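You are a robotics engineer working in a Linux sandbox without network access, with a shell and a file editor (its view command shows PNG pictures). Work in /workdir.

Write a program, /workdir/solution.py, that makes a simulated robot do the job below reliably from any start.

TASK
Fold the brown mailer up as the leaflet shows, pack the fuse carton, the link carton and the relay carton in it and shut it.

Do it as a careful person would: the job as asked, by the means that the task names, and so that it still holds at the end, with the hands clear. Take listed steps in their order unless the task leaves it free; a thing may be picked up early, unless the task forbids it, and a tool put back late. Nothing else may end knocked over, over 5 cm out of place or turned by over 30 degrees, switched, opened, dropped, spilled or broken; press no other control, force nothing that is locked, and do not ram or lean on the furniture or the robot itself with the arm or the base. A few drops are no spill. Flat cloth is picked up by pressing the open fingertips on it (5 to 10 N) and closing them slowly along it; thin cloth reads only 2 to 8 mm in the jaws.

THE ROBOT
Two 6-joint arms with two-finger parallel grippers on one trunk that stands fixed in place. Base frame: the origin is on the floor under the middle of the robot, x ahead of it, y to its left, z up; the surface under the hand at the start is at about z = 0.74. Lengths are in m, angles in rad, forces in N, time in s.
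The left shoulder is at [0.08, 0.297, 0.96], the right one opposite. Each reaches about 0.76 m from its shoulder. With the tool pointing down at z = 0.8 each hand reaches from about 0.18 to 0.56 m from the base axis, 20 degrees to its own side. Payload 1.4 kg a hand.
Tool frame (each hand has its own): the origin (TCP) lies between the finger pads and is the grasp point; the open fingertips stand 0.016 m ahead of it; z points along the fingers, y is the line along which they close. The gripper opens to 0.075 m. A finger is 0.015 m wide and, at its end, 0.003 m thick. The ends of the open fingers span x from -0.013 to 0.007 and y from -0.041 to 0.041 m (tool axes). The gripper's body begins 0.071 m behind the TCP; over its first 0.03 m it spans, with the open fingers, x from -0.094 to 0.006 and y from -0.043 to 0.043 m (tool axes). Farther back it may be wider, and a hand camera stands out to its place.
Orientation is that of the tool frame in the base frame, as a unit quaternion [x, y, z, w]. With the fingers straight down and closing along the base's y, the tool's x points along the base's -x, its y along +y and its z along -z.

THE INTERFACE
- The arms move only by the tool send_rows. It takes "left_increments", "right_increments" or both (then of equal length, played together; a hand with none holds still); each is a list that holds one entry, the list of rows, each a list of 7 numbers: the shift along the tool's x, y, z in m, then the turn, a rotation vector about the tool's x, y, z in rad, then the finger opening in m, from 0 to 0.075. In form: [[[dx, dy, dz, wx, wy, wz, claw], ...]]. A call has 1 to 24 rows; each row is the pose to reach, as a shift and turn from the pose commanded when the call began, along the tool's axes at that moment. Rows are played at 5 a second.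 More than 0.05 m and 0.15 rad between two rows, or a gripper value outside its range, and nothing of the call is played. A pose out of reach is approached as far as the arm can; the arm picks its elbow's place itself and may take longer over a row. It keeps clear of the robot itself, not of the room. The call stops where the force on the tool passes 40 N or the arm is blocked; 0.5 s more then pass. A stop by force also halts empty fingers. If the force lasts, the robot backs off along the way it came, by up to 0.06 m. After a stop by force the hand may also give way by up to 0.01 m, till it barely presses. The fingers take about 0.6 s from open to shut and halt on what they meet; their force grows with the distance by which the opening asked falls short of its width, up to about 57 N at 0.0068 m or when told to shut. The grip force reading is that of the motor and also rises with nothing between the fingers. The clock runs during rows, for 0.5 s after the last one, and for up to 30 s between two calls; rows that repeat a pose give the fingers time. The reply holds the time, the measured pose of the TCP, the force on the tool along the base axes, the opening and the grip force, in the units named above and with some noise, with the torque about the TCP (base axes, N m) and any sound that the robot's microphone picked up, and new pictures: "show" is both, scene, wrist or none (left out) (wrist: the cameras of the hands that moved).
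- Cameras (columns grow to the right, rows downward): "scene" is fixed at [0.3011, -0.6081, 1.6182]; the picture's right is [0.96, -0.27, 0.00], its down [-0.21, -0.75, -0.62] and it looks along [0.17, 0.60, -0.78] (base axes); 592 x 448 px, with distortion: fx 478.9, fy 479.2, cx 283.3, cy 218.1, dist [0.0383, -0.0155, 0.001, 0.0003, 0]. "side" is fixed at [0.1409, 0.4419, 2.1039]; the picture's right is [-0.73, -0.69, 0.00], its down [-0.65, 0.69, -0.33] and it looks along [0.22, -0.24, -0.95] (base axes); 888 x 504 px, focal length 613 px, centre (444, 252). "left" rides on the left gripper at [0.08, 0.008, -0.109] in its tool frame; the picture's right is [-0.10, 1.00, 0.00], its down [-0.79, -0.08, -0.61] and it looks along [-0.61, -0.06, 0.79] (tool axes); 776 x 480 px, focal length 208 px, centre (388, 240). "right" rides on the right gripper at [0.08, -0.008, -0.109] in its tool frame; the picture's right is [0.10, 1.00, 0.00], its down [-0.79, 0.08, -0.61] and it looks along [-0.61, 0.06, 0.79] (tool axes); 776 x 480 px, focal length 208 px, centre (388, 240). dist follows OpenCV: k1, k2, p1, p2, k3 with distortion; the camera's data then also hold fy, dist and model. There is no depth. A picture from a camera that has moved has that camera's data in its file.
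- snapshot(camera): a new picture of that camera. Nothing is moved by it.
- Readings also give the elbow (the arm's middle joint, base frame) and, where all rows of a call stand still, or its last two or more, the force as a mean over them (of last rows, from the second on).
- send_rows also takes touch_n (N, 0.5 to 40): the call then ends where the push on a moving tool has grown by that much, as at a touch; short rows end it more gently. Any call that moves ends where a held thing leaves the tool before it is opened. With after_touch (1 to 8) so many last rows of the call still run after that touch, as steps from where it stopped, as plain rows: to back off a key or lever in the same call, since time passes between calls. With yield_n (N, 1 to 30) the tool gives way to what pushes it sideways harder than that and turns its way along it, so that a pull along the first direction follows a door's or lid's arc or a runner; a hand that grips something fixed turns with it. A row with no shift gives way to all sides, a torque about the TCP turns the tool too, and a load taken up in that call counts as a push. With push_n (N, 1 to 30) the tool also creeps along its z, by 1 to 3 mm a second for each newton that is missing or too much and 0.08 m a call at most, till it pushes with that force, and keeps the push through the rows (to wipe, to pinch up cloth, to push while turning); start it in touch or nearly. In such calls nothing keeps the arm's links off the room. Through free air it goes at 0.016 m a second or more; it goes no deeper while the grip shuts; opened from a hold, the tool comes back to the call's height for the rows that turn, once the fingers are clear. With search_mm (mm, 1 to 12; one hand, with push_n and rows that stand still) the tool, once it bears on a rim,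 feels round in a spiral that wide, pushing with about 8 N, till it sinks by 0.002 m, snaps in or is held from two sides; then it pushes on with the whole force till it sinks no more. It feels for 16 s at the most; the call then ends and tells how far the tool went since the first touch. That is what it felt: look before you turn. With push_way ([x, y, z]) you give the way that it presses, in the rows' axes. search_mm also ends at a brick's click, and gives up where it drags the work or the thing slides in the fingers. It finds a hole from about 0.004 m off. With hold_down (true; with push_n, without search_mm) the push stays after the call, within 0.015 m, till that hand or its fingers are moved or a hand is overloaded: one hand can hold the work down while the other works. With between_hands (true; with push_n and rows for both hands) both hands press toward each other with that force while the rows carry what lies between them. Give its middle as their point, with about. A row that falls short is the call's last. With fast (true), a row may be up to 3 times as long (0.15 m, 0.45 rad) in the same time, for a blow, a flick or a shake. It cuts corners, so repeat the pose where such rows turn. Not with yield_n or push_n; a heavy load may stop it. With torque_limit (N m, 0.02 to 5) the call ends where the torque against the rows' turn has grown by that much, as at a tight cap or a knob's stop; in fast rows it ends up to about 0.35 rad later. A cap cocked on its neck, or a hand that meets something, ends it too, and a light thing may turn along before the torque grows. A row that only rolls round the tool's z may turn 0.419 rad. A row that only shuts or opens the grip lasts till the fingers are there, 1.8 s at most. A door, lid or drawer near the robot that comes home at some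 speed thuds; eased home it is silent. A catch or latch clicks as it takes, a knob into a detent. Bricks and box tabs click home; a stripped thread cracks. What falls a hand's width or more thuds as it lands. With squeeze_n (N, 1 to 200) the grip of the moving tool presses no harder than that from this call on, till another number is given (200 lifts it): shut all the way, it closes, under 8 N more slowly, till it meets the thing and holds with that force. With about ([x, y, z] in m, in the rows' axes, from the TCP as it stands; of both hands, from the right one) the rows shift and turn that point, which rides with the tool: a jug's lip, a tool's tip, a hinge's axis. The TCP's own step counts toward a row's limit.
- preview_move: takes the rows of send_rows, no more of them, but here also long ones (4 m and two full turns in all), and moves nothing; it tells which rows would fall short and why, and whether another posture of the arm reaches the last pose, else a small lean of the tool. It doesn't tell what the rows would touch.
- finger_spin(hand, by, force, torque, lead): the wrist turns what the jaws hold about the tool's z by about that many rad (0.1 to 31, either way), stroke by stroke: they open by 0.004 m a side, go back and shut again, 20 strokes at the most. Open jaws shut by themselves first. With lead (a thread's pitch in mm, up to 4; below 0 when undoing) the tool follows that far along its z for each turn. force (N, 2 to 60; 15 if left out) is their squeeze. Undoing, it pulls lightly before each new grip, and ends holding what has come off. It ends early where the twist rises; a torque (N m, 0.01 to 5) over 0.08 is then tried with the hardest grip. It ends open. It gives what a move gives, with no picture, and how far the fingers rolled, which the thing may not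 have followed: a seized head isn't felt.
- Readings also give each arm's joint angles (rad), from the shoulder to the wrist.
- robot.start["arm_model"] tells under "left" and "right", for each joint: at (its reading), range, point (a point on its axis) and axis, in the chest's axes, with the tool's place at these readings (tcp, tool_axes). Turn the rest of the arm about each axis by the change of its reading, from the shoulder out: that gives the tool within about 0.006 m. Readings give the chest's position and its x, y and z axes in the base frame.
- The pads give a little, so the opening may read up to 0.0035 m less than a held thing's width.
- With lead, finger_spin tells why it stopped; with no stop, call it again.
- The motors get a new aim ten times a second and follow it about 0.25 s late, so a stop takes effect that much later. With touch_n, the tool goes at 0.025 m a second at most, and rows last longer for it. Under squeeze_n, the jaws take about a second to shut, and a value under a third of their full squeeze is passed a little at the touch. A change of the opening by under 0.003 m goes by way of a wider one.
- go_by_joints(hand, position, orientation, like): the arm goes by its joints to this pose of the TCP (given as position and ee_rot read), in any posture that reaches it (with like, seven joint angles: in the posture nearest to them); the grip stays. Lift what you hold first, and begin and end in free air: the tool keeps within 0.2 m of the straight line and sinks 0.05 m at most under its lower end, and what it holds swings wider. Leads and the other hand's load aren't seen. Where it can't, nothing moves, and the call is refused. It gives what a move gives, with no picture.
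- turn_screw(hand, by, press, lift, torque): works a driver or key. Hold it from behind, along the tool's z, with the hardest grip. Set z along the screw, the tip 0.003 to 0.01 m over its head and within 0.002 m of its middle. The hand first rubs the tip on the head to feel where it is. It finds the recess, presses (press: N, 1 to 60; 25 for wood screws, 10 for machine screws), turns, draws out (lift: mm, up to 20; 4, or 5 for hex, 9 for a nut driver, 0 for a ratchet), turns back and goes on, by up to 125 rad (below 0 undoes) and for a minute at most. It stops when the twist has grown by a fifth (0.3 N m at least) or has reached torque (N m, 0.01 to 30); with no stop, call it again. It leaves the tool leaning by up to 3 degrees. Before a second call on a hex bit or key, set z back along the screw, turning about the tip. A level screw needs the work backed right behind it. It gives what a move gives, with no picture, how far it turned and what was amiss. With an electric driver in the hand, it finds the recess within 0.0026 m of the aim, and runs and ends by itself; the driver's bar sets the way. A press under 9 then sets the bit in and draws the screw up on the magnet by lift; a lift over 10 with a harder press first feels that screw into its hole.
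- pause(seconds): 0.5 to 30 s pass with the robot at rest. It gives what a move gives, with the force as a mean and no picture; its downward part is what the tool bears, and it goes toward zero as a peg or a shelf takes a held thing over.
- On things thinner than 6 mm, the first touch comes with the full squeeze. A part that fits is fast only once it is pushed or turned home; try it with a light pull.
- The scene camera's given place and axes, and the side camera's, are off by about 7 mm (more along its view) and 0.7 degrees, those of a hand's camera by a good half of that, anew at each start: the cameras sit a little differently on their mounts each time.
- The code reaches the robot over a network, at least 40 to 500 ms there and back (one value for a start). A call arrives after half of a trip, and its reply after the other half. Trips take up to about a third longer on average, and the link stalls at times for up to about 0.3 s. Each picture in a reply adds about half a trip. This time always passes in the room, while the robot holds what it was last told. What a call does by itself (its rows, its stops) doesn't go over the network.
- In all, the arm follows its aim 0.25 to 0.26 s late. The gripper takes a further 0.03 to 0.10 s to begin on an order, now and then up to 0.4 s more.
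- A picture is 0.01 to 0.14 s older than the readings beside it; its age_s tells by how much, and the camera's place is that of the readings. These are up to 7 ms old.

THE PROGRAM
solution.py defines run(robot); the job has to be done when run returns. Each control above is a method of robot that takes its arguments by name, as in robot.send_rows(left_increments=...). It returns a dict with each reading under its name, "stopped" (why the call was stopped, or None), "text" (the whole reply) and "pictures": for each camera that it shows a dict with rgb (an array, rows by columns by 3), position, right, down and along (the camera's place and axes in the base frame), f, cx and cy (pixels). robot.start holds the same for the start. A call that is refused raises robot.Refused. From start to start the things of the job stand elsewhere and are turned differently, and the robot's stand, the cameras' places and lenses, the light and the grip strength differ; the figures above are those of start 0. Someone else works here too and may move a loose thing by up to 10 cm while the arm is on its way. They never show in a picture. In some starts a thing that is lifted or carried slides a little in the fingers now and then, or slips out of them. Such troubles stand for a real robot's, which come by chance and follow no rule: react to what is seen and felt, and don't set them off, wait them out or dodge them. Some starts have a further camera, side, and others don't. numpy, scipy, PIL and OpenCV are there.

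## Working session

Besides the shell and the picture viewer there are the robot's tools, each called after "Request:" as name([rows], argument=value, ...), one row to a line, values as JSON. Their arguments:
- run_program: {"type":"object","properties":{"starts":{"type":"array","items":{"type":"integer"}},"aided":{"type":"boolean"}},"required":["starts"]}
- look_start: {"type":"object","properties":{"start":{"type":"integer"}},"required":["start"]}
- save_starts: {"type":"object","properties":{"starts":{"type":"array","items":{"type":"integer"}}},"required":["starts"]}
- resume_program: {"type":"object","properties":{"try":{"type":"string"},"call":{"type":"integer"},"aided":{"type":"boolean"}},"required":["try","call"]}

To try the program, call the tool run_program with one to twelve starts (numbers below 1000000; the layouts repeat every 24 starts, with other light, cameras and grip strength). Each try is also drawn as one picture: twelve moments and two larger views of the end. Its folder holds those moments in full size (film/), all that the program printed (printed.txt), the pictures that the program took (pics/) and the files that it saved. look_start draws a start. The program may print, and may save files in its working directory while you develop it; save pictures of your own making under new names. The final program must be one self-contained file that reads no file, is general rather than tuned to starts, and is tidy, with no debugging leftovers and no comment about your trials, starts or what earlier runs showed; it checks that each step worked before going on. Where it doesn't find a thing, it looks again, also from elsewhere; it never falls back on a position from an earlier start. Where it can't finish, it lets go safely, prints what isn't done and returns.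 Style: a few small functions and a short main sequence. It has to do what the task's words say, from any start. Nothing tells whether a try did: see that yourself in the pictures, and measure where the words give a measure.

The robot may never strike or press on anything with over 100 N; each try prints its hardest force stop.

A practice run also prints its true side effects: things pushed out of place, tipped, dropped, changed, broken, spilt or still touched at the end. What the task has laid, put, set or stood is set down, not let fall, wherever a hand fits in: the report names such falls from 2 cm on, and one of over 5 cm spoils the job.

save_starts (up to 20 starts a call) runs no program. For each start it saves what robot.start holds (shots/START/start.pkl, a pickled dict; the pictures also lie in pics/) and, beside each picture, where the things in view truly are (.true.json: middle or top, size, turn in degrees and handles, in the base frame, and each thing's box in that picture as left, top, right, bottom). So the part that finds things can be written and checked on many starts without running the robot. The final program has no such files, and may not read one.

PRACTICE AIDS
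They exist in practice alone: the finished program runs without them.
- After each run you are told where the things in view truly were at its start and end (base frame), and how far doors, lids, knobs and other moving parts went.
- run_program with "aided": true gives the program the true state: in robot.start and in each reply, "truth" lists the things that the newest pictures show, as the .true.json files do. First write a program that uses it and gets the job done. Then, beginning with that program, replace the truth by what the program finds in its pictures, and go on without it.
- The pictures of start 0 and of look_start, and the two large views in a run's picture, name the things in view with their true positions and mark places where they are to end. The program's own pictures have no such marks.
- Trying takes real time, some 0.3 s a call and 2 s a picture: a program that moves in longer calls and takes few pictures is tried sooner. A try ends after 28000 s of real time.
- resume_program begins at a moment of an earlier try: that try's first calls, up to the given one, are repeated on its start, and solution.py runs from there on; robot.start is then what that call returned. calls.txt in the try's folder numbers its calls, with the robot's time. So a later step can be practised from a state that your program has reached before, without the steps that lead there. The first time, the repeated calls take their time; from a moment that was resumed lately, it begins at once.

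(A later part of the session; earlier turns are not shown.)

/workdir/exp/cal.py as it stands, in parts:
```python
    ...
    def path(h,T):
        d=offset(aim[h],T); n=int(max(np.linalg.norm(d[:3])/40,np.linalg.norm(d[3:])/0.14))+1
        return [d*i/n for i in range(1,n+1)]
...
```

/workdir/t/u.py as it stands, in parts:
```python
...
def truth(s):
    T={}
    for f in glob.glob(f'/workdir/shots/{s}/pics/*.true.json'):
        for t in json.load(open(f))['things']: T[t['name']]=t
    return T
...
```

```bash
cd /workdir && ls && cat src/*.py
```

```text
__pycache__
b.sh
exp
pics
runs
shots
solution.py
src
start0
t
v
from collections import namedtuple

import cv2
import numpy as np
from numpy.linalg import inv, norm
from scipy.optimize import least_squares
from scipy.spatial.transform import Rotation

TABLE = 740.0
X, Y, Z = np.eye(3)
WRIST = np.array([-44, 0, -166])


def turn(axis, degrees):
    return cv2.Rodrigues(np.radians(degrees) * np.asarray(axis, float))[0]


def pose(place=(0, 0, 0), axes=np.eye(3)):
    result = np.eye(4)
    result[:3, :3], result[:3, 3] = axes, place
    return result


def hinge(point, axis, degrees):
    axes = turn(axis, degrees)
    return pose(point - axes @ point, axes)


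def carry(frame, points):
    return np.asarray(points, float) @ frame[:3, :3].T + frame[:3, 3]


def nudge(six):
    return pose(six[:3], cv2.Rodrigues(np.asarray(six[3:], float))[0])


def offset(start, end):
    """Shift and rotation vector from one pose to another, in the axes of the first."""
    step = np.linalg.inv(start) @ end
    return np.r_[step[:3, 3], Rotation.from_matrix(step[:3, :3]).as_rotvec()]


class Chain:
    """Kinematics of one arm."""

    def __init__(self, model, chest):
        self.used = [i for i, (low, high) in enumerate(model["range"]) if high > low]
        self.home = np.array(model["at"])[self.used]
        self.limits = np.array(model["range"])[self.used] + [0.01, -0.01]
        self.points = 1000 * (np.array(model["point"])[self.used] + chest)
        axes = np.array(model["axis"])[self.used]
        self.axes = axes / np.linalg.norm(axes, axis=1)[:, None]
        self.tool = pose(1000 * (np.array(model["tcp"]) + chest),
                         Rotation.from_matrix(np.transpose(model["tool_axes"])).as_matrix())

    def links(self, joints):
        frame, frames = np.eye(4), []
        for point, axis, angle in zip(self.points, self.axes, np.degrees(joints - self.home)):
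            frame = frame @ hinge(point, axis, angle)
            frames.append(frame)
        return np.array(frames)

    def forward(self, joints):
        """The tool's pose and its Jacobian."""
        frames = self.links(joints)
        tool = frames[-1] @ self.tool
        axes = np.einsum("nij,nj->ni", frames[:, :3, :3], self.axes)
        points = np.einsum("nij,nj->ni", frames[:, :3, :3], self.points) + frames[:, :3, 3]
        return tool, np.c_[np.cross(axes, tool[:3, 3] - points), axes].T

    def guess(self, goal):
        """The start posture, swung round toward a pose."""
        now, then = [np.arctan2(*(carry(p, WRIST) - self.points[0])[1::-1]) for p in (self.tool, goal)]
        return np.r_[self.home[0] + self.axes[0, 2] * (then - now), self.home[1:5], 0]

    def inverse(self, goal, joints, bend=lambda joints: joints):
        """Joint angles for a pose of the tool, or None where it is out of reach."""
        for _ in range(40):
            tool, jacobian = self.forward(bend(joints))
            miss = (offset(tool, goal).reshape(2, 3) @ tool[:3, :3].T).ravel()
            if np.abs(miss[:3]).max() < 0.02 and np.abs(miss[3:]).max() < 2e-4:
                return joints
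            step = np.linalg.lstsq(jacobian, miss, rcond=1e-7)[0]
            joints = np.clip(joints + step * min(1, 0.4 / np.abs(step).max()), *self.limits.T)
        return None


def pointing(heading, tilt, roll=0):
    """Tool axes: the fingers lean from straight down by tilt toward heading, then roll."""
    return turn(Z, heading) @ turn(Y, 180 - tilt) @ turn(Z, -roll)


# The blank as it lies flat, in mm: x to the right, y toward the lid, z up from the table.
CARD = 3.0


def both_halves(half):
    return half + [(-x, y) for x, y in half[::-1]]


def blank_panels():
    """name: (parent, point on the crease, axis of the crease, outline)"""
    ear = [(100, 62), (151, 62), (154.5, 66), (154.5, 104), (130, 117.5), (100, 120)]
    panels = {
        "floor": (None, (0, 0), X, both_halves([(103.4, -59), (103.4, 59)])),
        "front": ("floor", (0, -59), -X, both_halves(
            [(4, -112), (8, -115), (10, -121.7), (100, -121.7), (100, -59)])),
        "back": ("floor", (0, 59), X, both_halves([(100, 59), (100, 121.8)])),
        "lid": ("back", (0, 121.8), X, both_halves([(92, 121.8), (92, 236.2)])),
        "tuck": ("lid", (0, 236.2), X, both_halves(
            [(87.3, 236.2), (87.3, 271), (84.4, 282), (76, 290.4), (65, 293.3)])),
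    }
    for side in (1, -1):
        for name, parent, crease, outline in [
            ("front ear", "front", 100, [(x, -y) for x, y in ear[::-1]]),
            ("back ear", "back", 100, ear),
            ("outer", "floor", 103.4, [(103.4, -60), (166.4, -60), (166.4, 60), (103.4, 60)]),
            ("rim", ("outer", side), 166.4, [(166.4, -56), (173.2, -56), (173.2, 56), (166.4, 56)]),
            ("inner", ("rim", side), 173.2, [(173.2, -56), (233.5, -53), (233.5, 53), (173.2, 56)]),
            ("wing", "lid", 92, [(92, 124), (102, 126), (115, 133), (130, 148), (146, 172),
                                 (146, 211), (92, 229.5)]),
        ]:
            panels[name, side] = (parent, (side * crease, 0), -side * Y,
                                  [(side * x, y) for x, y in outline[::side]])
    return {name: (parent, np.r_[point, CARD / 2], axis, np.array(outline, float))
            for name, (parent, point, axis, outline) in panels.items()}


PANELS = blank_panels()


def panel_frames(angles):
    frames = {None: np.eye(4)}
    for name, (parent, point, axis, _) in PANELS.items():
        frames[name] = frames[parent] @ hinge(point, axis, angles.get(name, 0))
    return frames


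HAND_WEIGHT_AT = np.array([-35, 0, -85])
SAG = np.array([0, 1, 3.2, 3.1, 13, 7.5]) * 1e-5  # rad for each mm of lever
STIFFNESS = np.array([260, 320, 270, 24, 16, 10])  # N m for each rad

Step = namedtuple("Step", "pose gap push", defaults=(0, 0 * Z))


class Trouble(Exception):
    """A step did not work."""


class Hand:
    """One arm. Poses are true ones in mm; bias holds by how much its joints are misread."""

    def __init__(self, name, start):
        self.name, self.side = name, 1 if name == "right" else -1
        self.chain = Chain(start["arm_model"][name], np.array(start["chest position"]))
        self.bias, self.base = np.zeros(6), np.eye(4)
        self.gap = 1000 * start[name + "_finger_gap"]
        self.read(start)
        self.plan, self.push = self.joints, 0 * Z

    def read(self, reply):
        joints = np.array(reply[self.name + "_joint angles"])[self.chain.used]
        told = pose(1000 * np.array(reply[self.name + "_position"]),
                    Rotation.from_quat(reply[self.name + "_ee_rot"]).as_matrix())
        exact = self.chain.inverse(told, joints)
        self.joints = joints if exact is None else exact
        self.force = np.array(reply[self.name + "_ft_force"])
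        self.opening = 1000 * reply[self.name + "_finger_gap"]

    def bend(self, joints):
        """The true joint angles: misread by a bias, and sagging under the hand's weight."""
        tool, jacobian = self.chain.forward(joints)
        lever = jacobian[2] + np.cross(jacobian[3:].T, tool[:3, :3] @ HAND_WEIGHT_AT)[:, 2]
        return joints + self.bias - SAG * lever

    def true(self, joints):
        return self.base @ self.chain.forward(self.bend(joints))[0]

    @property
    def at(self):
        return self.true(self.joints)

    @property
    def step(self):
        return Step(self.true(self.plan), self.gap, self.push)

    def solve(self, goal, near):
        joints = self.chain.inverse(np.linalg.inv(self.base) @ goal, near, self.bend)
        if joints is None:
            raise Trouble(f"the {self.name} hand cannot reach {goal[:3, 3].round()} {goal[:3,2].round(2)}")
        return joints

    def order(self, joints, push):
        """The pose to command so that the soft joints press with this force."""
        torques = self.chain.forward(joints)[1][:3].T @ push / 1000
        return self.chain.forward(np.clip(joints + torques / STIFFNESS, *self.chain.limits.T))[0]


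class Cell:
    def __init__(self, robot):
        self.robot, self.reply = robot, robot.start
        self.left, self.right = Hand("left", robot.start), Hand("right", robot.start)
        self.hands = {-1: self.left, 1: self.right}

    def take(self, reply):
        self.reply = reply
        for hand in self.hands.values():
            hand.read(reply)

    def move(self, hand, steps, speed=100, settle=0, **options):
        """Go through the steps on straight lines."""
        rows, last, joints = [], hand.step, hand.plan
        for step in steps:
            way = offset(last.pose, step.pose)
            count = 1 + int(max(norm(way[:3]) / (0.2 * speed), norm(way[3:]) / 0.12,
                                norm(step.push - last.push) / 6))
            for share in np.arange(1, count + 1) / count:
                joints = hand.solve(last.pose @ nudge(share * way), joints)
                rows.append((joints, last.gap + share * (step.gap - last.gap),
                             last.push + share * (step.push - last.push)))
            last = step
        return self.play(hand, rows + rows[-1:] * settle, options)

    def swing(self, hand, step, **options):
        """Go to a pose through free air, all joints turning evenly."""
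        way = hand.solve(step.pose, hand.chain.guess(step.pose)) - hand.plan
        poses = [hand.true(hand.plan + share * way) for share in np.linspace(0, 1, 9)]
        spans = norm(np.reshape([offset(*pair) for pair in zip(poses, poses[1:])], (-1, 2, 3)), axis=2)
        count = 1 + int((8 * spans / [40, 0.13]).max())
        return self.play(hand, [(hand.plan + way * (i + 1) / count, step.gap, 0 * Z) for i in range(count)], options)

    def play(self, hand, rows, options):
        for first in range(0, len(rows), 24):
            part, start = rows[first:first + 24], hand.order(hand.plan, hand.push)
            increments = [(np.r_[offset(start, hand.order(joints, push)), np.clip(gap, 0, 75)]
                           / [1000, 1000, 1000, 1, 1, 1, 1000]).tolist() for joints, gap, push in part]
            self.take(self.robot.send_rows(**{hand.name + "_increments": [increments]}, **options))
            if self.reply["stopped"] or "out of reach" in self.reply["text"]:
                hand.plan, hand.push = hand.joints, 0 * Z
                raise Trouble(f"the {hand.name} hand was stopped")
            hand.plan, hand.gap, hand.push = part[-1]
```

```bash
cd /workdir && cat exp/dev.py exp/p.py exp/e.py && cat t/fake.py && cat b.sh
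```

```text
import pickle
np.set_printoptions(precision=1,suppress=True,linewidth=200)
LOG=open('log.txt','w'); REC=[]
def log(*a): print(*a,file=LOG,flush=True)
STD={'stops so far','stopped','text','clock','pictures','truth','chest position','chest axes'}
SHORT={'front wall':'front','back wall':'back','lid':'lid','tuck flap':'tuck'}
for _s,_n in((1,'right '),(-1,'left ')):
    for _a,_b in(('outer','outer wall'),('rim','wall top'),('inner','inner wall'),('wing','lid wing'),('front ear',)*2,('back ear',)*2): SHORT[_n+_b]=(_a,_s)
def setup(robot,s):
    if 'arm_model' not in robot.start: robot.start['arm_model']=pickle.load(open(f'/workdir/shots/{s}/start.pkl','rb'))['arm_model']
    c=Cell(robot); CAL=pickle.load(open('/workdir/t/CAL.pkl','rb')); c.fake=type(robot).__name__=='FakeRobot'
    if not c.fake:
        for h in c.hands.values(): h.bias,h.base,h.eye=[CAL[s,h.name][k] for k in('bias','base','M')]
    c.B=robot.B if c.fake else CAL[s]; take=c.take; c.n=0; c.A={}; c.A0={}; c.M=None; c.M0=None
    def t(r):
        take(r); c.n+=1
        x={k:v for k,v in r.items() if k not in STD and not k.startswith(('left_','right_')) and 'allow' not in k}
        if x or r['stopped']: log('  #',c.n,x.get('con') or x or r['stopped'])
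        for t in r.get('truth') or []:
            if 'now' in t and t['name'][13:] in SHORT: c.A[SHORT[t['name'][13:]]]=t['now']
            if t['name']=='brown mailer': c.M=(*[round(1000*v) for v in t['centre'][:2]],t['yaw'],t['tilt'])
        REC.append(dict(n=c.n,at={h.name:h.at for h in c.hands.values()},r={k:v for k,v in r.items() if k!='pictures'},q={h.name:h.joints for h in c.hands.values()},pics=r['pictures'],A=dict(c.A),M=c.M))
    c.take=t
    return c
def tip(p,R,t=(0,0,16)): return pose(np.asarray(p,float)-R@t,R)
def state(c,tag='',*hs):
    Bi=inv(c.B); ch={(n if isinstance(n,str) else n[0]+'LR'[n[1]>0]):a for n,a in c.A.items() if abs(a-c.A0.get(n,0))>.9}
    c.A0.update({n:a for n,a in c.A.items() if abs(a-c.A0.get(n,0))>.9})
    log(c.n,tag,*[f"{h.name[0]} err{carry(Bi@h.at,16*Z)-carry(Bi@h.step.pose,16*Z)} F{(Bi[:3,:3]@h.force).round().astype(int)} g{h.opening:.1f}" for h in hs],c.M if c.M!=c.M0 else '',' '.join(f'{k}={v}' for k,v in ch.items())); c.M0=c.M
def done(): pickle.dump(REC,open('rec.pkl','wb'))
def startno(robot):
    import os
    return int(sys.argv[1]) if type(robot).__name__=='FakeRobot' else int(os.getcwd().split('start')[-1].split('_')[0])

def spot(name,point,angles): return carry(panel_frames(angles)[name],point)
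def span(c,hand,name,along,axes,angle,inside=6,F=22,a0=-3.3):
    _,point,axis,_=PANELS[name]; out=np.cross(Z,axis); s=np.sign(axes[:,1]@out); B=c.B
    p=point+along*np.abs(axis)+1.5*Z
    st=lambda d,z,a,g,f=0:Step(B@tip(p-d*out+z*Z,turn(axis,a)@axes,(6,-s*g/2,16)),g,B[:3,:3]@(-f*(Z+.2*out)))
    w=np.ptp(PANELS[name][3]@out[:2])
    c.swing(hand,st(inside,50,a0,w+12)); c.move(hand,[st(inside,5,a0,w+12)])
    c.move(hand,[st(inside,0,a0,w+12),st(inside,0,a0,w+12,F)],speed=15,settle=1)
    c.move(hand,[st(inside-3,0,a0,w+.5,F)],settle=3); state(c,'shut',hand)
    c.move(hand,[st(inside-3,0,angle,w+.5,F)],speed=40,show='wrist'); state(c,angle,hand)
    a=angle-12
    c.move(hand,[st(inside-3,0,a,w+.5,F)],speed=40,show='wrist'); state(c,a,hand)
    c.move(hand,[st(inside-3,0,a,w+12,F)],settle=1)
    c.move(hand,[hand.step._replace(push=0*Z),st(inside-3,40,a,w+12)],speed=60,show='wrist'); state(c,'rel',hand)
def hold(c,hand,x,y,axes,f=15):
    st=lambda z,f=0:Step(c.B@tip([x,y,3+z],axes,(6,0,16)),0,-f*Z)
    c.swing(hand,st(90)); c.move(hand,[st(6)]); c.move(hand,[st(0),st(0,f)],speed=15); state(c,'hold',hand)
def free(c,hand,z=90):
    c.move(hand,[Step(hand.step.pose,hand.gap),Step(pose(z*Z)@hand.step.pose,hand.gap)])
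def where(c):
    x,y,yaw,_=c.M; c.B=c.robot.now if c.fake else pose([x,y,740],turn(Z,yaw))

def run(robot):
  c=setup(robot,22); L,R=c.left,c.right
  try:
    c.swing(R,Step(c.B@tip([200,-60,120],pointing(180,30)),0))
    B=c.B
    st=lambda x,y,a,f,z=0,fl=0*Z:Step(B@tip([x,y,3+z],pointing(80+a,10),(6,0,16)),74,-f*Z+B[:3,:3]@fl)
    c.swing(L,st(0,20,0,0,40)); c.move(L,[st(0,20,0,0,5)]); c.move(L,[st(0,20,0,0),st(0,20,0,6)],speed=15); state(c,'drag',L)
    c.move(L,[st(30,-65,0,6,0,np.array([2,-4,0])),st(30,-65,0,6)],speed=30,settle=1,show='wrist'); state(c,'',L)
    free(c,L,50); state(c,'end',L)
    where(c); hold(c,L,5,40,pointing(-10,45),26); g=20
    B=c.B; ax=turn(X,25)@pointing(180,35)
    def st(a,back=0,f=0):
        d=turn(-X,max(a,65))@Y; p=spot('front',(25,-121.7,0),{'front':a})+14*d-back*Y
        return Step(B@tip(p,ax,(6,g/2,16)),g,f*B[:3,:3]@turn(-X,max(a,50))@Z)
    c.swing(R,Step(pose(60*Z)@st(0,8).pose,g)); c.move(R,[st(0,8)]); a0=0
    for a in(20,30,45,70,90,105,115,125):
        c.move(R,[st(b,0,np.interp(b,[20,50],[9,5])) for b in np.linspace(a0,a,6)],speed=50,settle=3,show='wrist'); R.force=np.array(c.reply.get('right_mean force',R.force))*10; state(c,a,R)
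        a0=max(0,a-50)
        c.move(R,[st(b,0,f) for b,f in zip(np.linspace(a,a0,6),np.linspace(5,0,6))]+[st(a0,8)],speed=50,settle=2,show='wrist'); state(c,'back')
    c.take(robot.pause(seconds=30)); state(c,'wait')
    free(c,R,60); free(c,L)
  finally: done()
# local mujoco stand-in for the robot and the blank (dev only)
import sys,pickle,os,mujoco,traceback; sys.path.insert(0,'/workdir/t')
from u import *
os.makedirs('/tmp/fake',exist_ok=True); os.chdir('/tmp/fake')
exec(compile(open('/workdir/solution.py').read(),'/workdir/solution.py','exec')); exec(open('/workdir/t/geo.py').read())
SAG=SAG*0; EL=np.radians(float(os.environ.get('EL',19)))
f3=lambda v:' '.join('%.6g'%x for x in np.ravel(v))
LONG={'front':'front wall','back':'back wall','lid':'lid','tuck':'tuck flap','outer':'outer wall','rim':'wall top','inner':'inner wall','wing':'lid wing','front ear':'front ear','back ear':'back ear'}
sn=lambda n:n if isinstance(n,str) else n[0]+'LR'[n[1]>0]
class FakeRobot:
    Refused=RuntimeError; fake=True
    def __init__(s,n,B=None):
        s.start=pickle.load(open(f'/workdir/shots/{n}/start.pkl','rb')); T=truth(n); t=T['brown mailer']
        s.B=B if B is not None else pose([t['centre'][0]*1000,t['centre'][1]*1000,740],turn(Z,t['yaw']))
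        s.H={h:Hand(h,s.start) for h in('left','right')}; A=[];W=[];ACT=[];EQ=[]; s.V={}
        def geom(name,v,at): A.append(f'<mesh name="{name}" vertex="{f3(v/1000)}"/>'); s.V[name]=v; return f'<geom name="{name}" type="mesh" mesh="{name}" {at}/>'
        for k,(hn,h) in enumerate(s.H.items()):
            ch=h.chain; P=arm_parts(h,ch.home,0); c=hn[0].upper(); at=f'contype="{2<<k}" conaffinity="{1+(4>>k)}" friction="0.45" mass="0"'
            own={2:['fore'],3:['m5','l4'],5:['body','motor','cam','rod']}
            for j in range(6):
                kp=STIFFNESS[j]; W.append(f'<body gravcomp="1"><inertial pos="{f3(ch.points[j]/1000)}" mass="0.4" diaginertia="1e-3 1e-3 1e-3"/><joint name="{c}{j}" pos="{f3(ch.points[j]/1000)}" axis="{f3(ch.axes[j])}" damping="{kp*.05}" frictionloss="{.3 if j<3 else .04}"/>'+''.join(geom(c+p,P[p],at) for p in own.get(j,[])))
                ACT.append(f'<position joint="{c}{j}" kp="{kp}"/>')
            for g in(1,-1):
                pad=carry(ch.tool,box((-7,6),(-g*.15,g*1),(15.5,-14)))
                W.append(f'<body gravcomp="1"><inertial pos="{f3(ch.tool[:3,3]/1000)}" mass="0.1" diaginertia="1e-4 1e-4 1e-4"/><joint name="{c}g{g}" type="slide" axis="{f3(g*ch.tool[:3,1])}" damping="400" armature="1"/>'+geom(c+"f%+d"%g,P["f%+d"%g],at.replace("0.45","0.9"))+geom(c+'F%+d'%g,P['F%+d'%g],at)+geom(c+'p%+d'%g,pad,at.replace('0.45','1'))+'</body>')
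            ACT.append(f'<position joint="{c}g1" kp="33000" forcerange="-114 114"/>'); EQ.append(f'<joint joint1="{c}g1" joint2="{c}g-1" solref="0.004 1" solimp="0.99 0.999 0.001"/>'); W.append('</body>'*6)
        def panel(n):
            par,pt,ax,o=PANELS[n]; v=carry(s.B,np.r_[np.c_[o,0*o[:,0]],np.c_[o,0*o[:,0]+3]]); ln=np.ptp(o@ax[:2])
            j='<freejoint name="box"/>' if par is None else f'<joint name="{sn(n)}" pos="{f3(carry(s.B,pt)/1000)}" axis="{f3(s.B[:3,:3]@ax)}" stiffness="{ln*.0055}" damping="{ln*1e-4}" armature="3e-5" range="-30 {95 if n[0] in("rim","inner") else 175}"/>'
            return f'<body name="{sn(n)}">{j}'+geom(sn(n),v,'density="260" friction="0.4" contype="1" conaffinity="7"')+''.join(panel(k) for k in PANELS if PANELS[k][0]==n)+'</body>'
        W.append(panel('floor'))
        W.append(geom('table',box((270,950),(-650,650),(700,740)),'friction="0.65" contype="1" conaffinity="7"')+geom('beam',box((-80,150),(-400,400),(830,895)),'contype="1" conaffinity="7"'))
        s.m=m=mujoco.MjModel.from_xml_string(f'<mujoco><option timestep="0.001" integrator="implicitfast" cone="elliptic" impratio="10"><flag multiccd="enable"/></option><default><geom solref="0.003 1" solimp="0.98 0.999 0.0005"/></default><asset>{"".join(A)}</asset><worldbody>{"".join(W)}</worldbody><equality>{"".join(EQ)}</equality><actuator>{"".join(ACT)}</actuator></mujoco>')
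        s.d=d=mujoco.MjData(m); s.names=[n for n in PANELS if n!='floor']; s.adr=np.array([m.joint(sn(n)).qposadr[0] for n in s.names])
        d.qpos[[6,7,14,15]]=.0375; d.ctrl[[6,13]]=.0375; s.frames=[]; s.con={}; s.sim(.1); s.start=dict(s.start,**s.reply())
    def sim(s,t,to=None):
        m,d=s.m,s.d; c0=d.ctrl.copy(); n=int(t/.005); f=np.zeros(6)
        for i in range(n):
            if to is not None: d.ctrl[:]=c0+(to-c0)*(i+1)/n
            mujoco.mj_step(m,d,5); q=d.qpos[s.adr]; m.qpos_spring[s.adr]=np.clip(m.qpos_spring[s.adr],q-EL,q+EL)
            if i%10==9:
                now={}
                for k in np.nonzero(m.geom_contype[d.contact.geom].max(1)>1)[0]:
                    mujoco.mj_contactForce(m,d,k,f); key='/'.join(sorted(m.geom(g).name for g in d.contact.geom[k])); now[key]=now.get(key,0)+f[0]
                for k,v in now.items(): s.con[k]=max(s.con.get(k,0),v)
    def reply(s):
        d=s.d; r=dict(clock=round(d.time,1),pictures={},stopped=None,text='',con=' '.join(f'{k}:{v:.0f}' for k,v in s.con.items() if v>.1)); s.con={}
        if not r['con']: del r['con']
        for k,(hn,h) in enumerate(s.H.items()):
            q=h.chain.home+d.qpos[8*k:8*k+6]; T,Jc=h.chain.forward(q); J=np.zeros(7); J[h.chain.used]=q
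            w=-np.linalg.solve(Jc.T,d.actuator_force[7*k:7*k+6])
            r.update({hn+'_joint angles':J,hn+'_position':T[:3,3]/1000,hn+'_ee_rot':Rotation.from_matrix(T[:3,:3]).as_quat(),hn+'_finger_gap':2*d.qpos[8*k+6],hn+'_ft_force':w[:3]*1000})
        b=d.body('floor'); s.now=F=pose(b.xpos*1000,b.xmat.reshape(3,3))@s.B
        r['truth']=[dict(name='brown mailer',centre=(carry(F,(0,0,1.5))/1000).round(3).tolist(),yaw=round(np.degrees(np.arctan2(F[1,0],F[0,0]))),tilt=round(np.degrees(np.arccos(min(1,F[2,2])))))]
        r['truth']+=[dict(name='brown mailer '+(LONG[n] if isinstance(n,str) else ('left ','right ')[n[1]>0]+LONG[n[0]]),now=round(float(np.degrees(d.qpos[a])),1)) for n,a in zip(s.names,s.adr)]
        return r
    def send_rows(s,**k):
        c0=s.d.ctrl.copy(); rows={i:k[hn+'_increments'][0] for i,hn in enumerate(s.H) if hn+'_increments' in k}
        for n in range(len(next(iter(rows.values())))):
            to=s.d.ctrl.copy()
            for i,rr in rows.items():
                ch=list(s.H.values())[i].chain; T=ch.forward(ch.home+c0[7*i:7*i+6])[0]@nudge(np.array(rr[n][:6])*[1000,1000,1000,1,1,1])
                w=offset(ch.forward(ch.home+to[7*i:7*i+6])[0],T); assert norm(w[:3])<50 and norm(w[3:])<.15,w
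                to[7*i:7*i+6]=ch.inverse(T,ch.home+to[7*i:7*i+6])-ch.home; to[7*i+6]=rr[n][6]/2 if rr[n][6]>0 else -.002
                if 'squeeze_n' in k: s.m.actuator_forcerange[7*i+6]=np.array([-2,2])*min(57,k['squeeze_n'])
            s.sim(.2,to)
        s.sim(.4); s.frames.append({n:carry(pose(1000*s.d.xpos[b],s.d.xmat[b].reshape(3,3)),v) for n,v in s.V.items() for b in[s.m.geom(n).bodyid[0]]}); return s.reply()
    def pause(s,**k): s.sim(.3); return s.reply()
    def snapshot(s,**k): return s.reply()
    def set(s,angles):
        for n,a in angles.items(): i=s.adr[s.names.index(n)]; s.d.qpos[i]=s.m.qpos_spring[i]=np.radians(a)
if __name__=='__main__':
    a=[float(x) for x in sys.argv[2:]]
    R=FakeRobot(int(sys.argv[1]),pose([a[0],a[1],740],turn(Z,a[2])) if a else None)
    try: run(R); print('dry run ok')
    except Exception: print(''.join(traceback.format_exc().splitlines(True)[3:]).replace('  File "/workdir/solution.py", ','').replace('~','').replace('^',''))
    pickle.dump((R.B,R.frames),open('frames.pkl','wb'))
#!/bin/bash
cd /workdir; cat src/*.py "$@" > solution.py; python3 -m py_compile solution.py; date
```

View /workdir/start0/pics/000_scene.png

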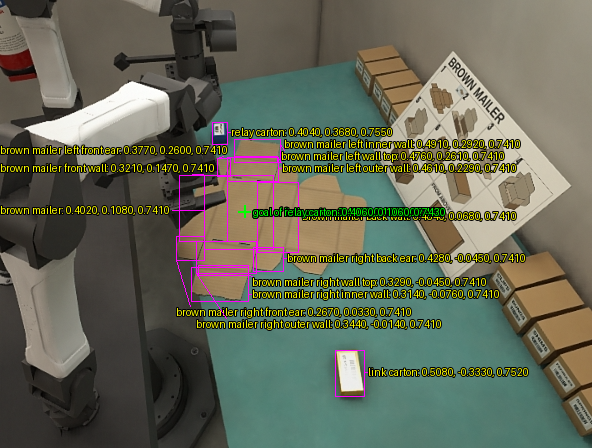

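```bash
cd /workdir && cat t/geo.py t/k.py t/u.py t/fv.py t/con.sh; ls v runs; cat runs/025_start22/log.txt; cat runs/025_start22/printed.txt | head -50; ls runs/025_start22
```

```text
# convex piece model of the robot (dev only)
from scipy.spatial import ConvexHull
import itertools
def box(x,y,z): return np.array(list(itertools.product(x,y,z)),float)
def cyl(a,b,r,n=10):
    a,b=np.array(a,float),np.array(b,float); d=(b-a)/np.linalg.norm(b-a); u=np.cross(d,X if abs(d[0])<.8 else Y); u/=np.linalg.norm(u); v=np.cross(d,u)
    t=np.arange(n)*2*np.pi/n; ring=r*(np.cos(t)[:,None]*u+np.sin(t)[:,None]*v); return np.r_[a+ring,b+ring]
def hand_parts(gap,side):
    P={}
    for s in(1,-1):
        sec=lambda x0,th,z:box((x0,7),(s*gap/2,s*(gap/2+th)),(z,))
        P['f%+d'%s]=np.r_[sec(-6,3,16),sec(-48,19,-35)]
        P['F%+d'%s]=np.r_[sec(-48,19,-35),sec(-90,27,-55),sec(-92,35,-72)]
    P['body']=box((-94,6),(-45,45),(-71,-92)); P['motor']=cyl((-44,0,-92),(-44,0,-198),30)
    P['cam']=box((66,102),(-8*side-18,-8*side+18),(-138,-102)); P['rod']=cyl((-20,0,-132),(80,-8*side,-125),7,6)
    return P
def arm_parts(h,q,gap):
    qq=h.bend(q); F=h.base@h.chain.links(qq); T=F[-1]@h.chain.tool
    P={k:carry(T,v) for k,v in hand_parts(gap,h.side).items()}
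    p=np.array([carry(f,a) for f,a in zip(F,h.chain.points)]); ax=np.array([f[:3,:3]@a for f,a in zip(F,h.chain.axes)])
    w=carry(T,(-44,0,-166)); out=ax[4]*np.sign(ax[4]@(p[4]-w))
    P['m5']=cyl(w+30*out,w+88*out,31); P['l4']=np.r_[cyl(p[3]-35*ax[3],p[3]+35*ax[3],32),cyl(w+30*out,w+60*out,31)]
    P['fore']=cyl(p[2],p[3],36)
    return P
def card_parts(B,angles):
    F=panel_frames(angles); P={}
    for n,(_,_,_,o) in PANELS.items(): P[n if isinstance(n,str) else '%s%+d'%n]=carry(B@F[n],np.r_[np.c_[o,0*o[:,0]],np.c_[o,0*o[:,0]+3]])
    return P
def wire(im,prj,P,col,s=1):
    for v in P.values():
        H=ConvexHull(v); uv=prj(v)*s
        for i,(sx,nb) in enumerate(zip(H.simplices,H.neighbors)):
            for k in range(3):
                if nb[k]>i and H.equations[i,:3]@H.equations[nb[k],:3]<.99:
                    a,b=np.delete(sx,k); cv2.line(im,tuple((uv[a]*16).astype(int)),tuple((uv[b]*16).astype(int)),col,1,cv2.LINE_AA,4)
import sys,pickle,glob; sys.path.insert(0,'/workdir/t')
from u import *
exec(''.join(open(f).read() for f in sorted(glob.glob('/workdir/src/*.py'))))
np.set_printoptions(precision=1,suppress=True,linewidth=200)
S=pickle.load(open('/workdir/shots/18/start.pkl','rb'))
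HL,HR=Hand('left',S),Hand('right',S)
import cv2,numpy as np,json,glob
def load(p):
    c=json.load(open(p[:-4]+'.json'))
    for k in('position','right','down','along','dist'):
        if k in c: c[k]=np.array(c[k],float)
    c['rgb']=cv2.imread(p)[:,:,::-1].copy(); return c
def proj(c,P):
    d=np.asarray(P,float)-c['position']; z=d@c['along']; x=d@c['right']/z; y=d@c['down']/z
    if 'dist' in c:
        k1,k2,p1,p2,k3=c['dist']; r=x*x+y*y; k=1+k1*r+k2*r*r+k3*r**3
        x,y=x*k+2*p1*x*y+p2*(r+2*x*x),y*k+p1*(r+2*y*y)+2*p2*x*y
    return np.stack([c['cx']+c['f']*x,c['cy']+c.get('fy',c['f'])*y],-1)
def truth(s):
    T={}
    for f in glob.glob(f'/workdir/shots/{s}/pics/*.true.json'):
        for t in json.load(open(f))['things']: T[t['name']]=t
    return T
def mont(files,out,cols=3,scale=1.,crop=None):
    ims=[]
    for f in files:
        im=cv2.imread(f) if isinstance(f,str) else f
        if crop: im=im[crop[1]:crop[3],crop[0]:crop[2]]
        im=cv2.resize(im,None,fx=scale,fy=scale,interpolation=cv2.INTER_CUBIC if scale>1 else cv2.INTER_AREA)
        if isinstance(f,str): cv2.putText(im,f.split('/')[-1][:-4],(3,14),0,0.5,(0,0,255),1)
        ims.append(im)
    H=max(i.shape[0] for i in ims);W=max(i.shape[1] for i in ims)
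    rows=-(-len(ims)//cols); M=np.zeros((rows*H,cols*W,3),np.uint8)
    for k,i in enumerate(ims): M[k//cols*H:k//cols*H+i.shape[0],k%cols*W:k%cols*W+i.shape[1]]=i
    cv2.imwrite(out,M)
# fv.py frames views : draw frames of the last fake run
exec(open('/workdir/t/k.py').read()); exec(open('/workdir/t/geo.py').read())
B,FR=pickle.load(open('/tmp/fake/frames.pkl','rb'))
def draw(P,az,el,W=480,H=400,sc=1.):
    Rm=turn(X,90+el)@turn(Z,-az); im=np.full((H,W,3),235,np.uint8); zb=np.full((H,W),1e9); yy,xx=np.mgrid[:H,:W]
    for n,v in P.items():
        v=(carry(inv(B),v)-[0,30,85])@Rm.T*sc+[W/2,H/2,0]; Hh=ConvexHull(v)
        col=np.array((150,160,90) if n=='table' else (200,120,100) if n[0]=='L' else (110,110,200) if n[0]=='R' else (110,165,215))
        if n=='beam': continue
        for sx,e in zip(Hh.simplices,Hh.equations):
            if e[2]>-1e-3: continue
            mk=np.zeros((H,W),np.uint8); cv2.fillConvexPoly(mk,(v[sx,:2]*16).astype(np.int32),1,8,4); i=np.nonzero(mk)
            z=np.clip(-(e[0]*i[1]+e[1]*i[0]+e[3])/e[2],v[sx,2].min(),v[sx,2].max()); ok=z<zb[i]; i=(i[0][ok],i[1][ok]); zb[i]=z[ok]; im[i]=col*(.62+.38*e[:3]@[-.5,-.7,-.5])
    im[cv2.Laplacian(zb.clip(0,1e4),cv2.CV_64F)>5]=30
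    return im
ims=[]
views=[tuple(map(float,v.split(':'))) for v in (sys.argv[2] if len(sys.argv)>2 else '15:25').split(',')]
for k in map(int,sys.argv[1].split(',')):
    for v in views: im=draw(FR[k-1 if k>0 else k],*v); cv2.putText(im,str(k),(5,20),0,.7,(0,0,255),2); ims.append(im)
mont(ims,'/workdir/v/f.jpg',min(len(ims),4))
grep '#' /tmp/fake/log.txt | python3 -c "
import sys
D={}
for l in sys.stdin:
    w=l.split()
    for x in w[2:]:
        k,v=x.split(':'); D.setdefault(k,[]).append((w[1],int(v)))
print('; '.join(f'{k}@{v[0][0]}..{v[-1][0]}:{max(a for _,a in v)}' for k,v in D.items()))"
runs:
003_start22
004_start22
005_start18
005_start22
005_start23
006_start18
007_start18
008_start18
009_start18
010_start18
011_start18
012_start18
013_start18
014_start18
015_start18
016_start18
017_start18
018_start23
019_start23
020_start23
021_start23
022_start23
023_start22
024_start22
025_start22

v:
a.jpg
avg.png
b.jpg
m0.jpg
m1.jpg
4 drag l err[-1.4 -0.3 -1.3] F[1 1 6] g75.0 (454, 46, -89.0, 0) 
5  l err[ 0.9 10.7 -1.2] F[1 3 6] g74.9 (414, 28, -89.0, 0) 
6 end l err[-2.   0.7 -2.8] F[ 0  1 -1] g75.0 (413, 28, -89.0, 0) 
9 hold l err[-2.9 -3.4 -6.4] F[-1  0 22] g0.0  
12 20 r err[-5.9  1.3  4.2] F[-10 -69 -39] g20.5 (415, 28, -89.0, 2) front=10.2 back=2.5
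13 back (415, 28, -89.0, 0) front=-0.0 back=0.1
14 30 r err[-3.4 -2.2  0.5] F[ -4 -64 -40] g20.4 (416, 28, -89.0, 4) front=10.2 back=4.5
15 back (415, 28, -89.0, 0) front=-0.0 back=0.1
16 45 r err[-3.5 -8.4 -1.6] F[ -9 -76 -30] g20.4 (417, 28, -89.0, 8) outerR=1.1 front=10.5 back=8.0 outerL=1.1
17 back (417, 28, -89.0, 0) front=-0.1 back=0.1
18 70 r err[  2.8 -20.8 -10.3] F[   9 -118   -4] g20.6 (424, 27, -88.0, 10) front=10.2 back=10.5
  # 19 {'stopped in row 10 (left hand)': 'the force on the tool passed its limit at 40 N (the readings are from after the stop); the commanded pose is now the measured one'}
Traceback (most recent call last):
  File "solution.py", line 317, in run
    c.move(R,[st(b,0,f) for b,f in zip(np.linspace(a,a0,6),np.linspace(5,0,6))]+[st(a0,8)],speed=50,settle=2,show='wrist'); state(c,'back')
    ~~~~~~^^^^^^^^^^^^^^^^^^^^^^^^^^^^^^^^^^^^^^^^^^^^^^^^^^^^^^^^^^^^^^^^^^^^^^^^^^^^^^^^^^^^^^^^^^^^^^^^^^^^^^^^^^^^^^^^
  File "solution.py", line 222, in move
    return self.play(hand, rows + rows[-1:] * settle, options)
           ~~~~~~~~~^^^^^^^^^^^^^^^^^^^^^^^^^^^^^^^^^^^^^^^^^^
  File "solution.py", line 240, in play
    raise Trouble(f"the {hand.name} hand was stopped")
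<run_path>.Trouble: the right hand was stopped
calls.txt
film
film.png
log.txt
pics
printed.txt
rec.pkl
solution.py
```

```bash
cd /workdir && python3 -c "
import sys; sys.path.insert(0,'t')
from u import *
T=truth(22)
for k,v in T.items():
    if 'left' not in k and ('mailer' in k or 'goal' in k): print(k,{a:b for a,b in v.items() if a not in('name','box','centre')})
" | cut -c1-330; ls pics | head; ls start0 start0/pics
```

```text
brown mailer {'size': [0.206, 0.118, 0.003], 'yaw': -89.0, 'tilt': 0, 'foot_top_z': [0.74, 0.743]}
brown mailer inside {'top': [0.458, 0.046, 0.743], 'size': [0.162, 0.091], 'yaw': -89.0}
brown mailer right front ear {'handles': [[0.371, -0.102, 0.741]], 'moves': 'turns', 'axis': [-1.0, -0.02, 0.0], 'pivot': [0.364, -0.056, 0.741], 'now': -0.0, 'shut_open': [90.0, 0.0]}
brown mailer front wall {'moves': 'turns', 'axis': [-0.02, 1.0, 0.0], 'pivot': [0.395, 0.045, 0.741], 'now': 0.0, 'shut_open': [90.0, 0.0]}
brown mailer right outer wall {'moves': 'turns', 'axis': [-1.0, -0.02, 0.0], 'pivot': [0.455, -0.058, 0.741], 'now': -0.0, 'shut_open': [90.0, 0.0]}
brown mailer right wall top {'moves': 'turns', 'axis': [-1.0, -0.02, 0.0], 'pivot': [0.456, -0.121, 0.741], 'now': 0.0, 'shut_open': [90.0, 0.0]}
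brown mailer right inner wall {'handles': [[0.457, -0.182, 0.741]], 'moves': 'turns', 'axis': [-1.0, -0.02, 0.0], 'pivot': [0.457, -0.127, 0.741], 'now': 0.0, 'shut_open': [90.0, 0.0]}
brown mailer right back ear {'handles': [[0.541, -0.1, 0.741]], 'moves': 'turns', 'axis': [-1.0, -0.02, 0.0], 'pivot': [0.547, -0.053, 0.741], 'now': 0.0, 'shut_open': [90.0, 0.0]}
brown mailer back wall {'moves': 'turns', 'axis': [0.02, -1.0, 0.0], 'pivot': [0.513, 0.047, 0.741], 'now': -0.0, 'shut_open': [90.0, 0.0]}
start0:
pics

start0/pics:
000_left.json
000_left.png
000_right.json
000_right.png
000_scene.json
000_scene.png
000_side.json
000_side.png
```

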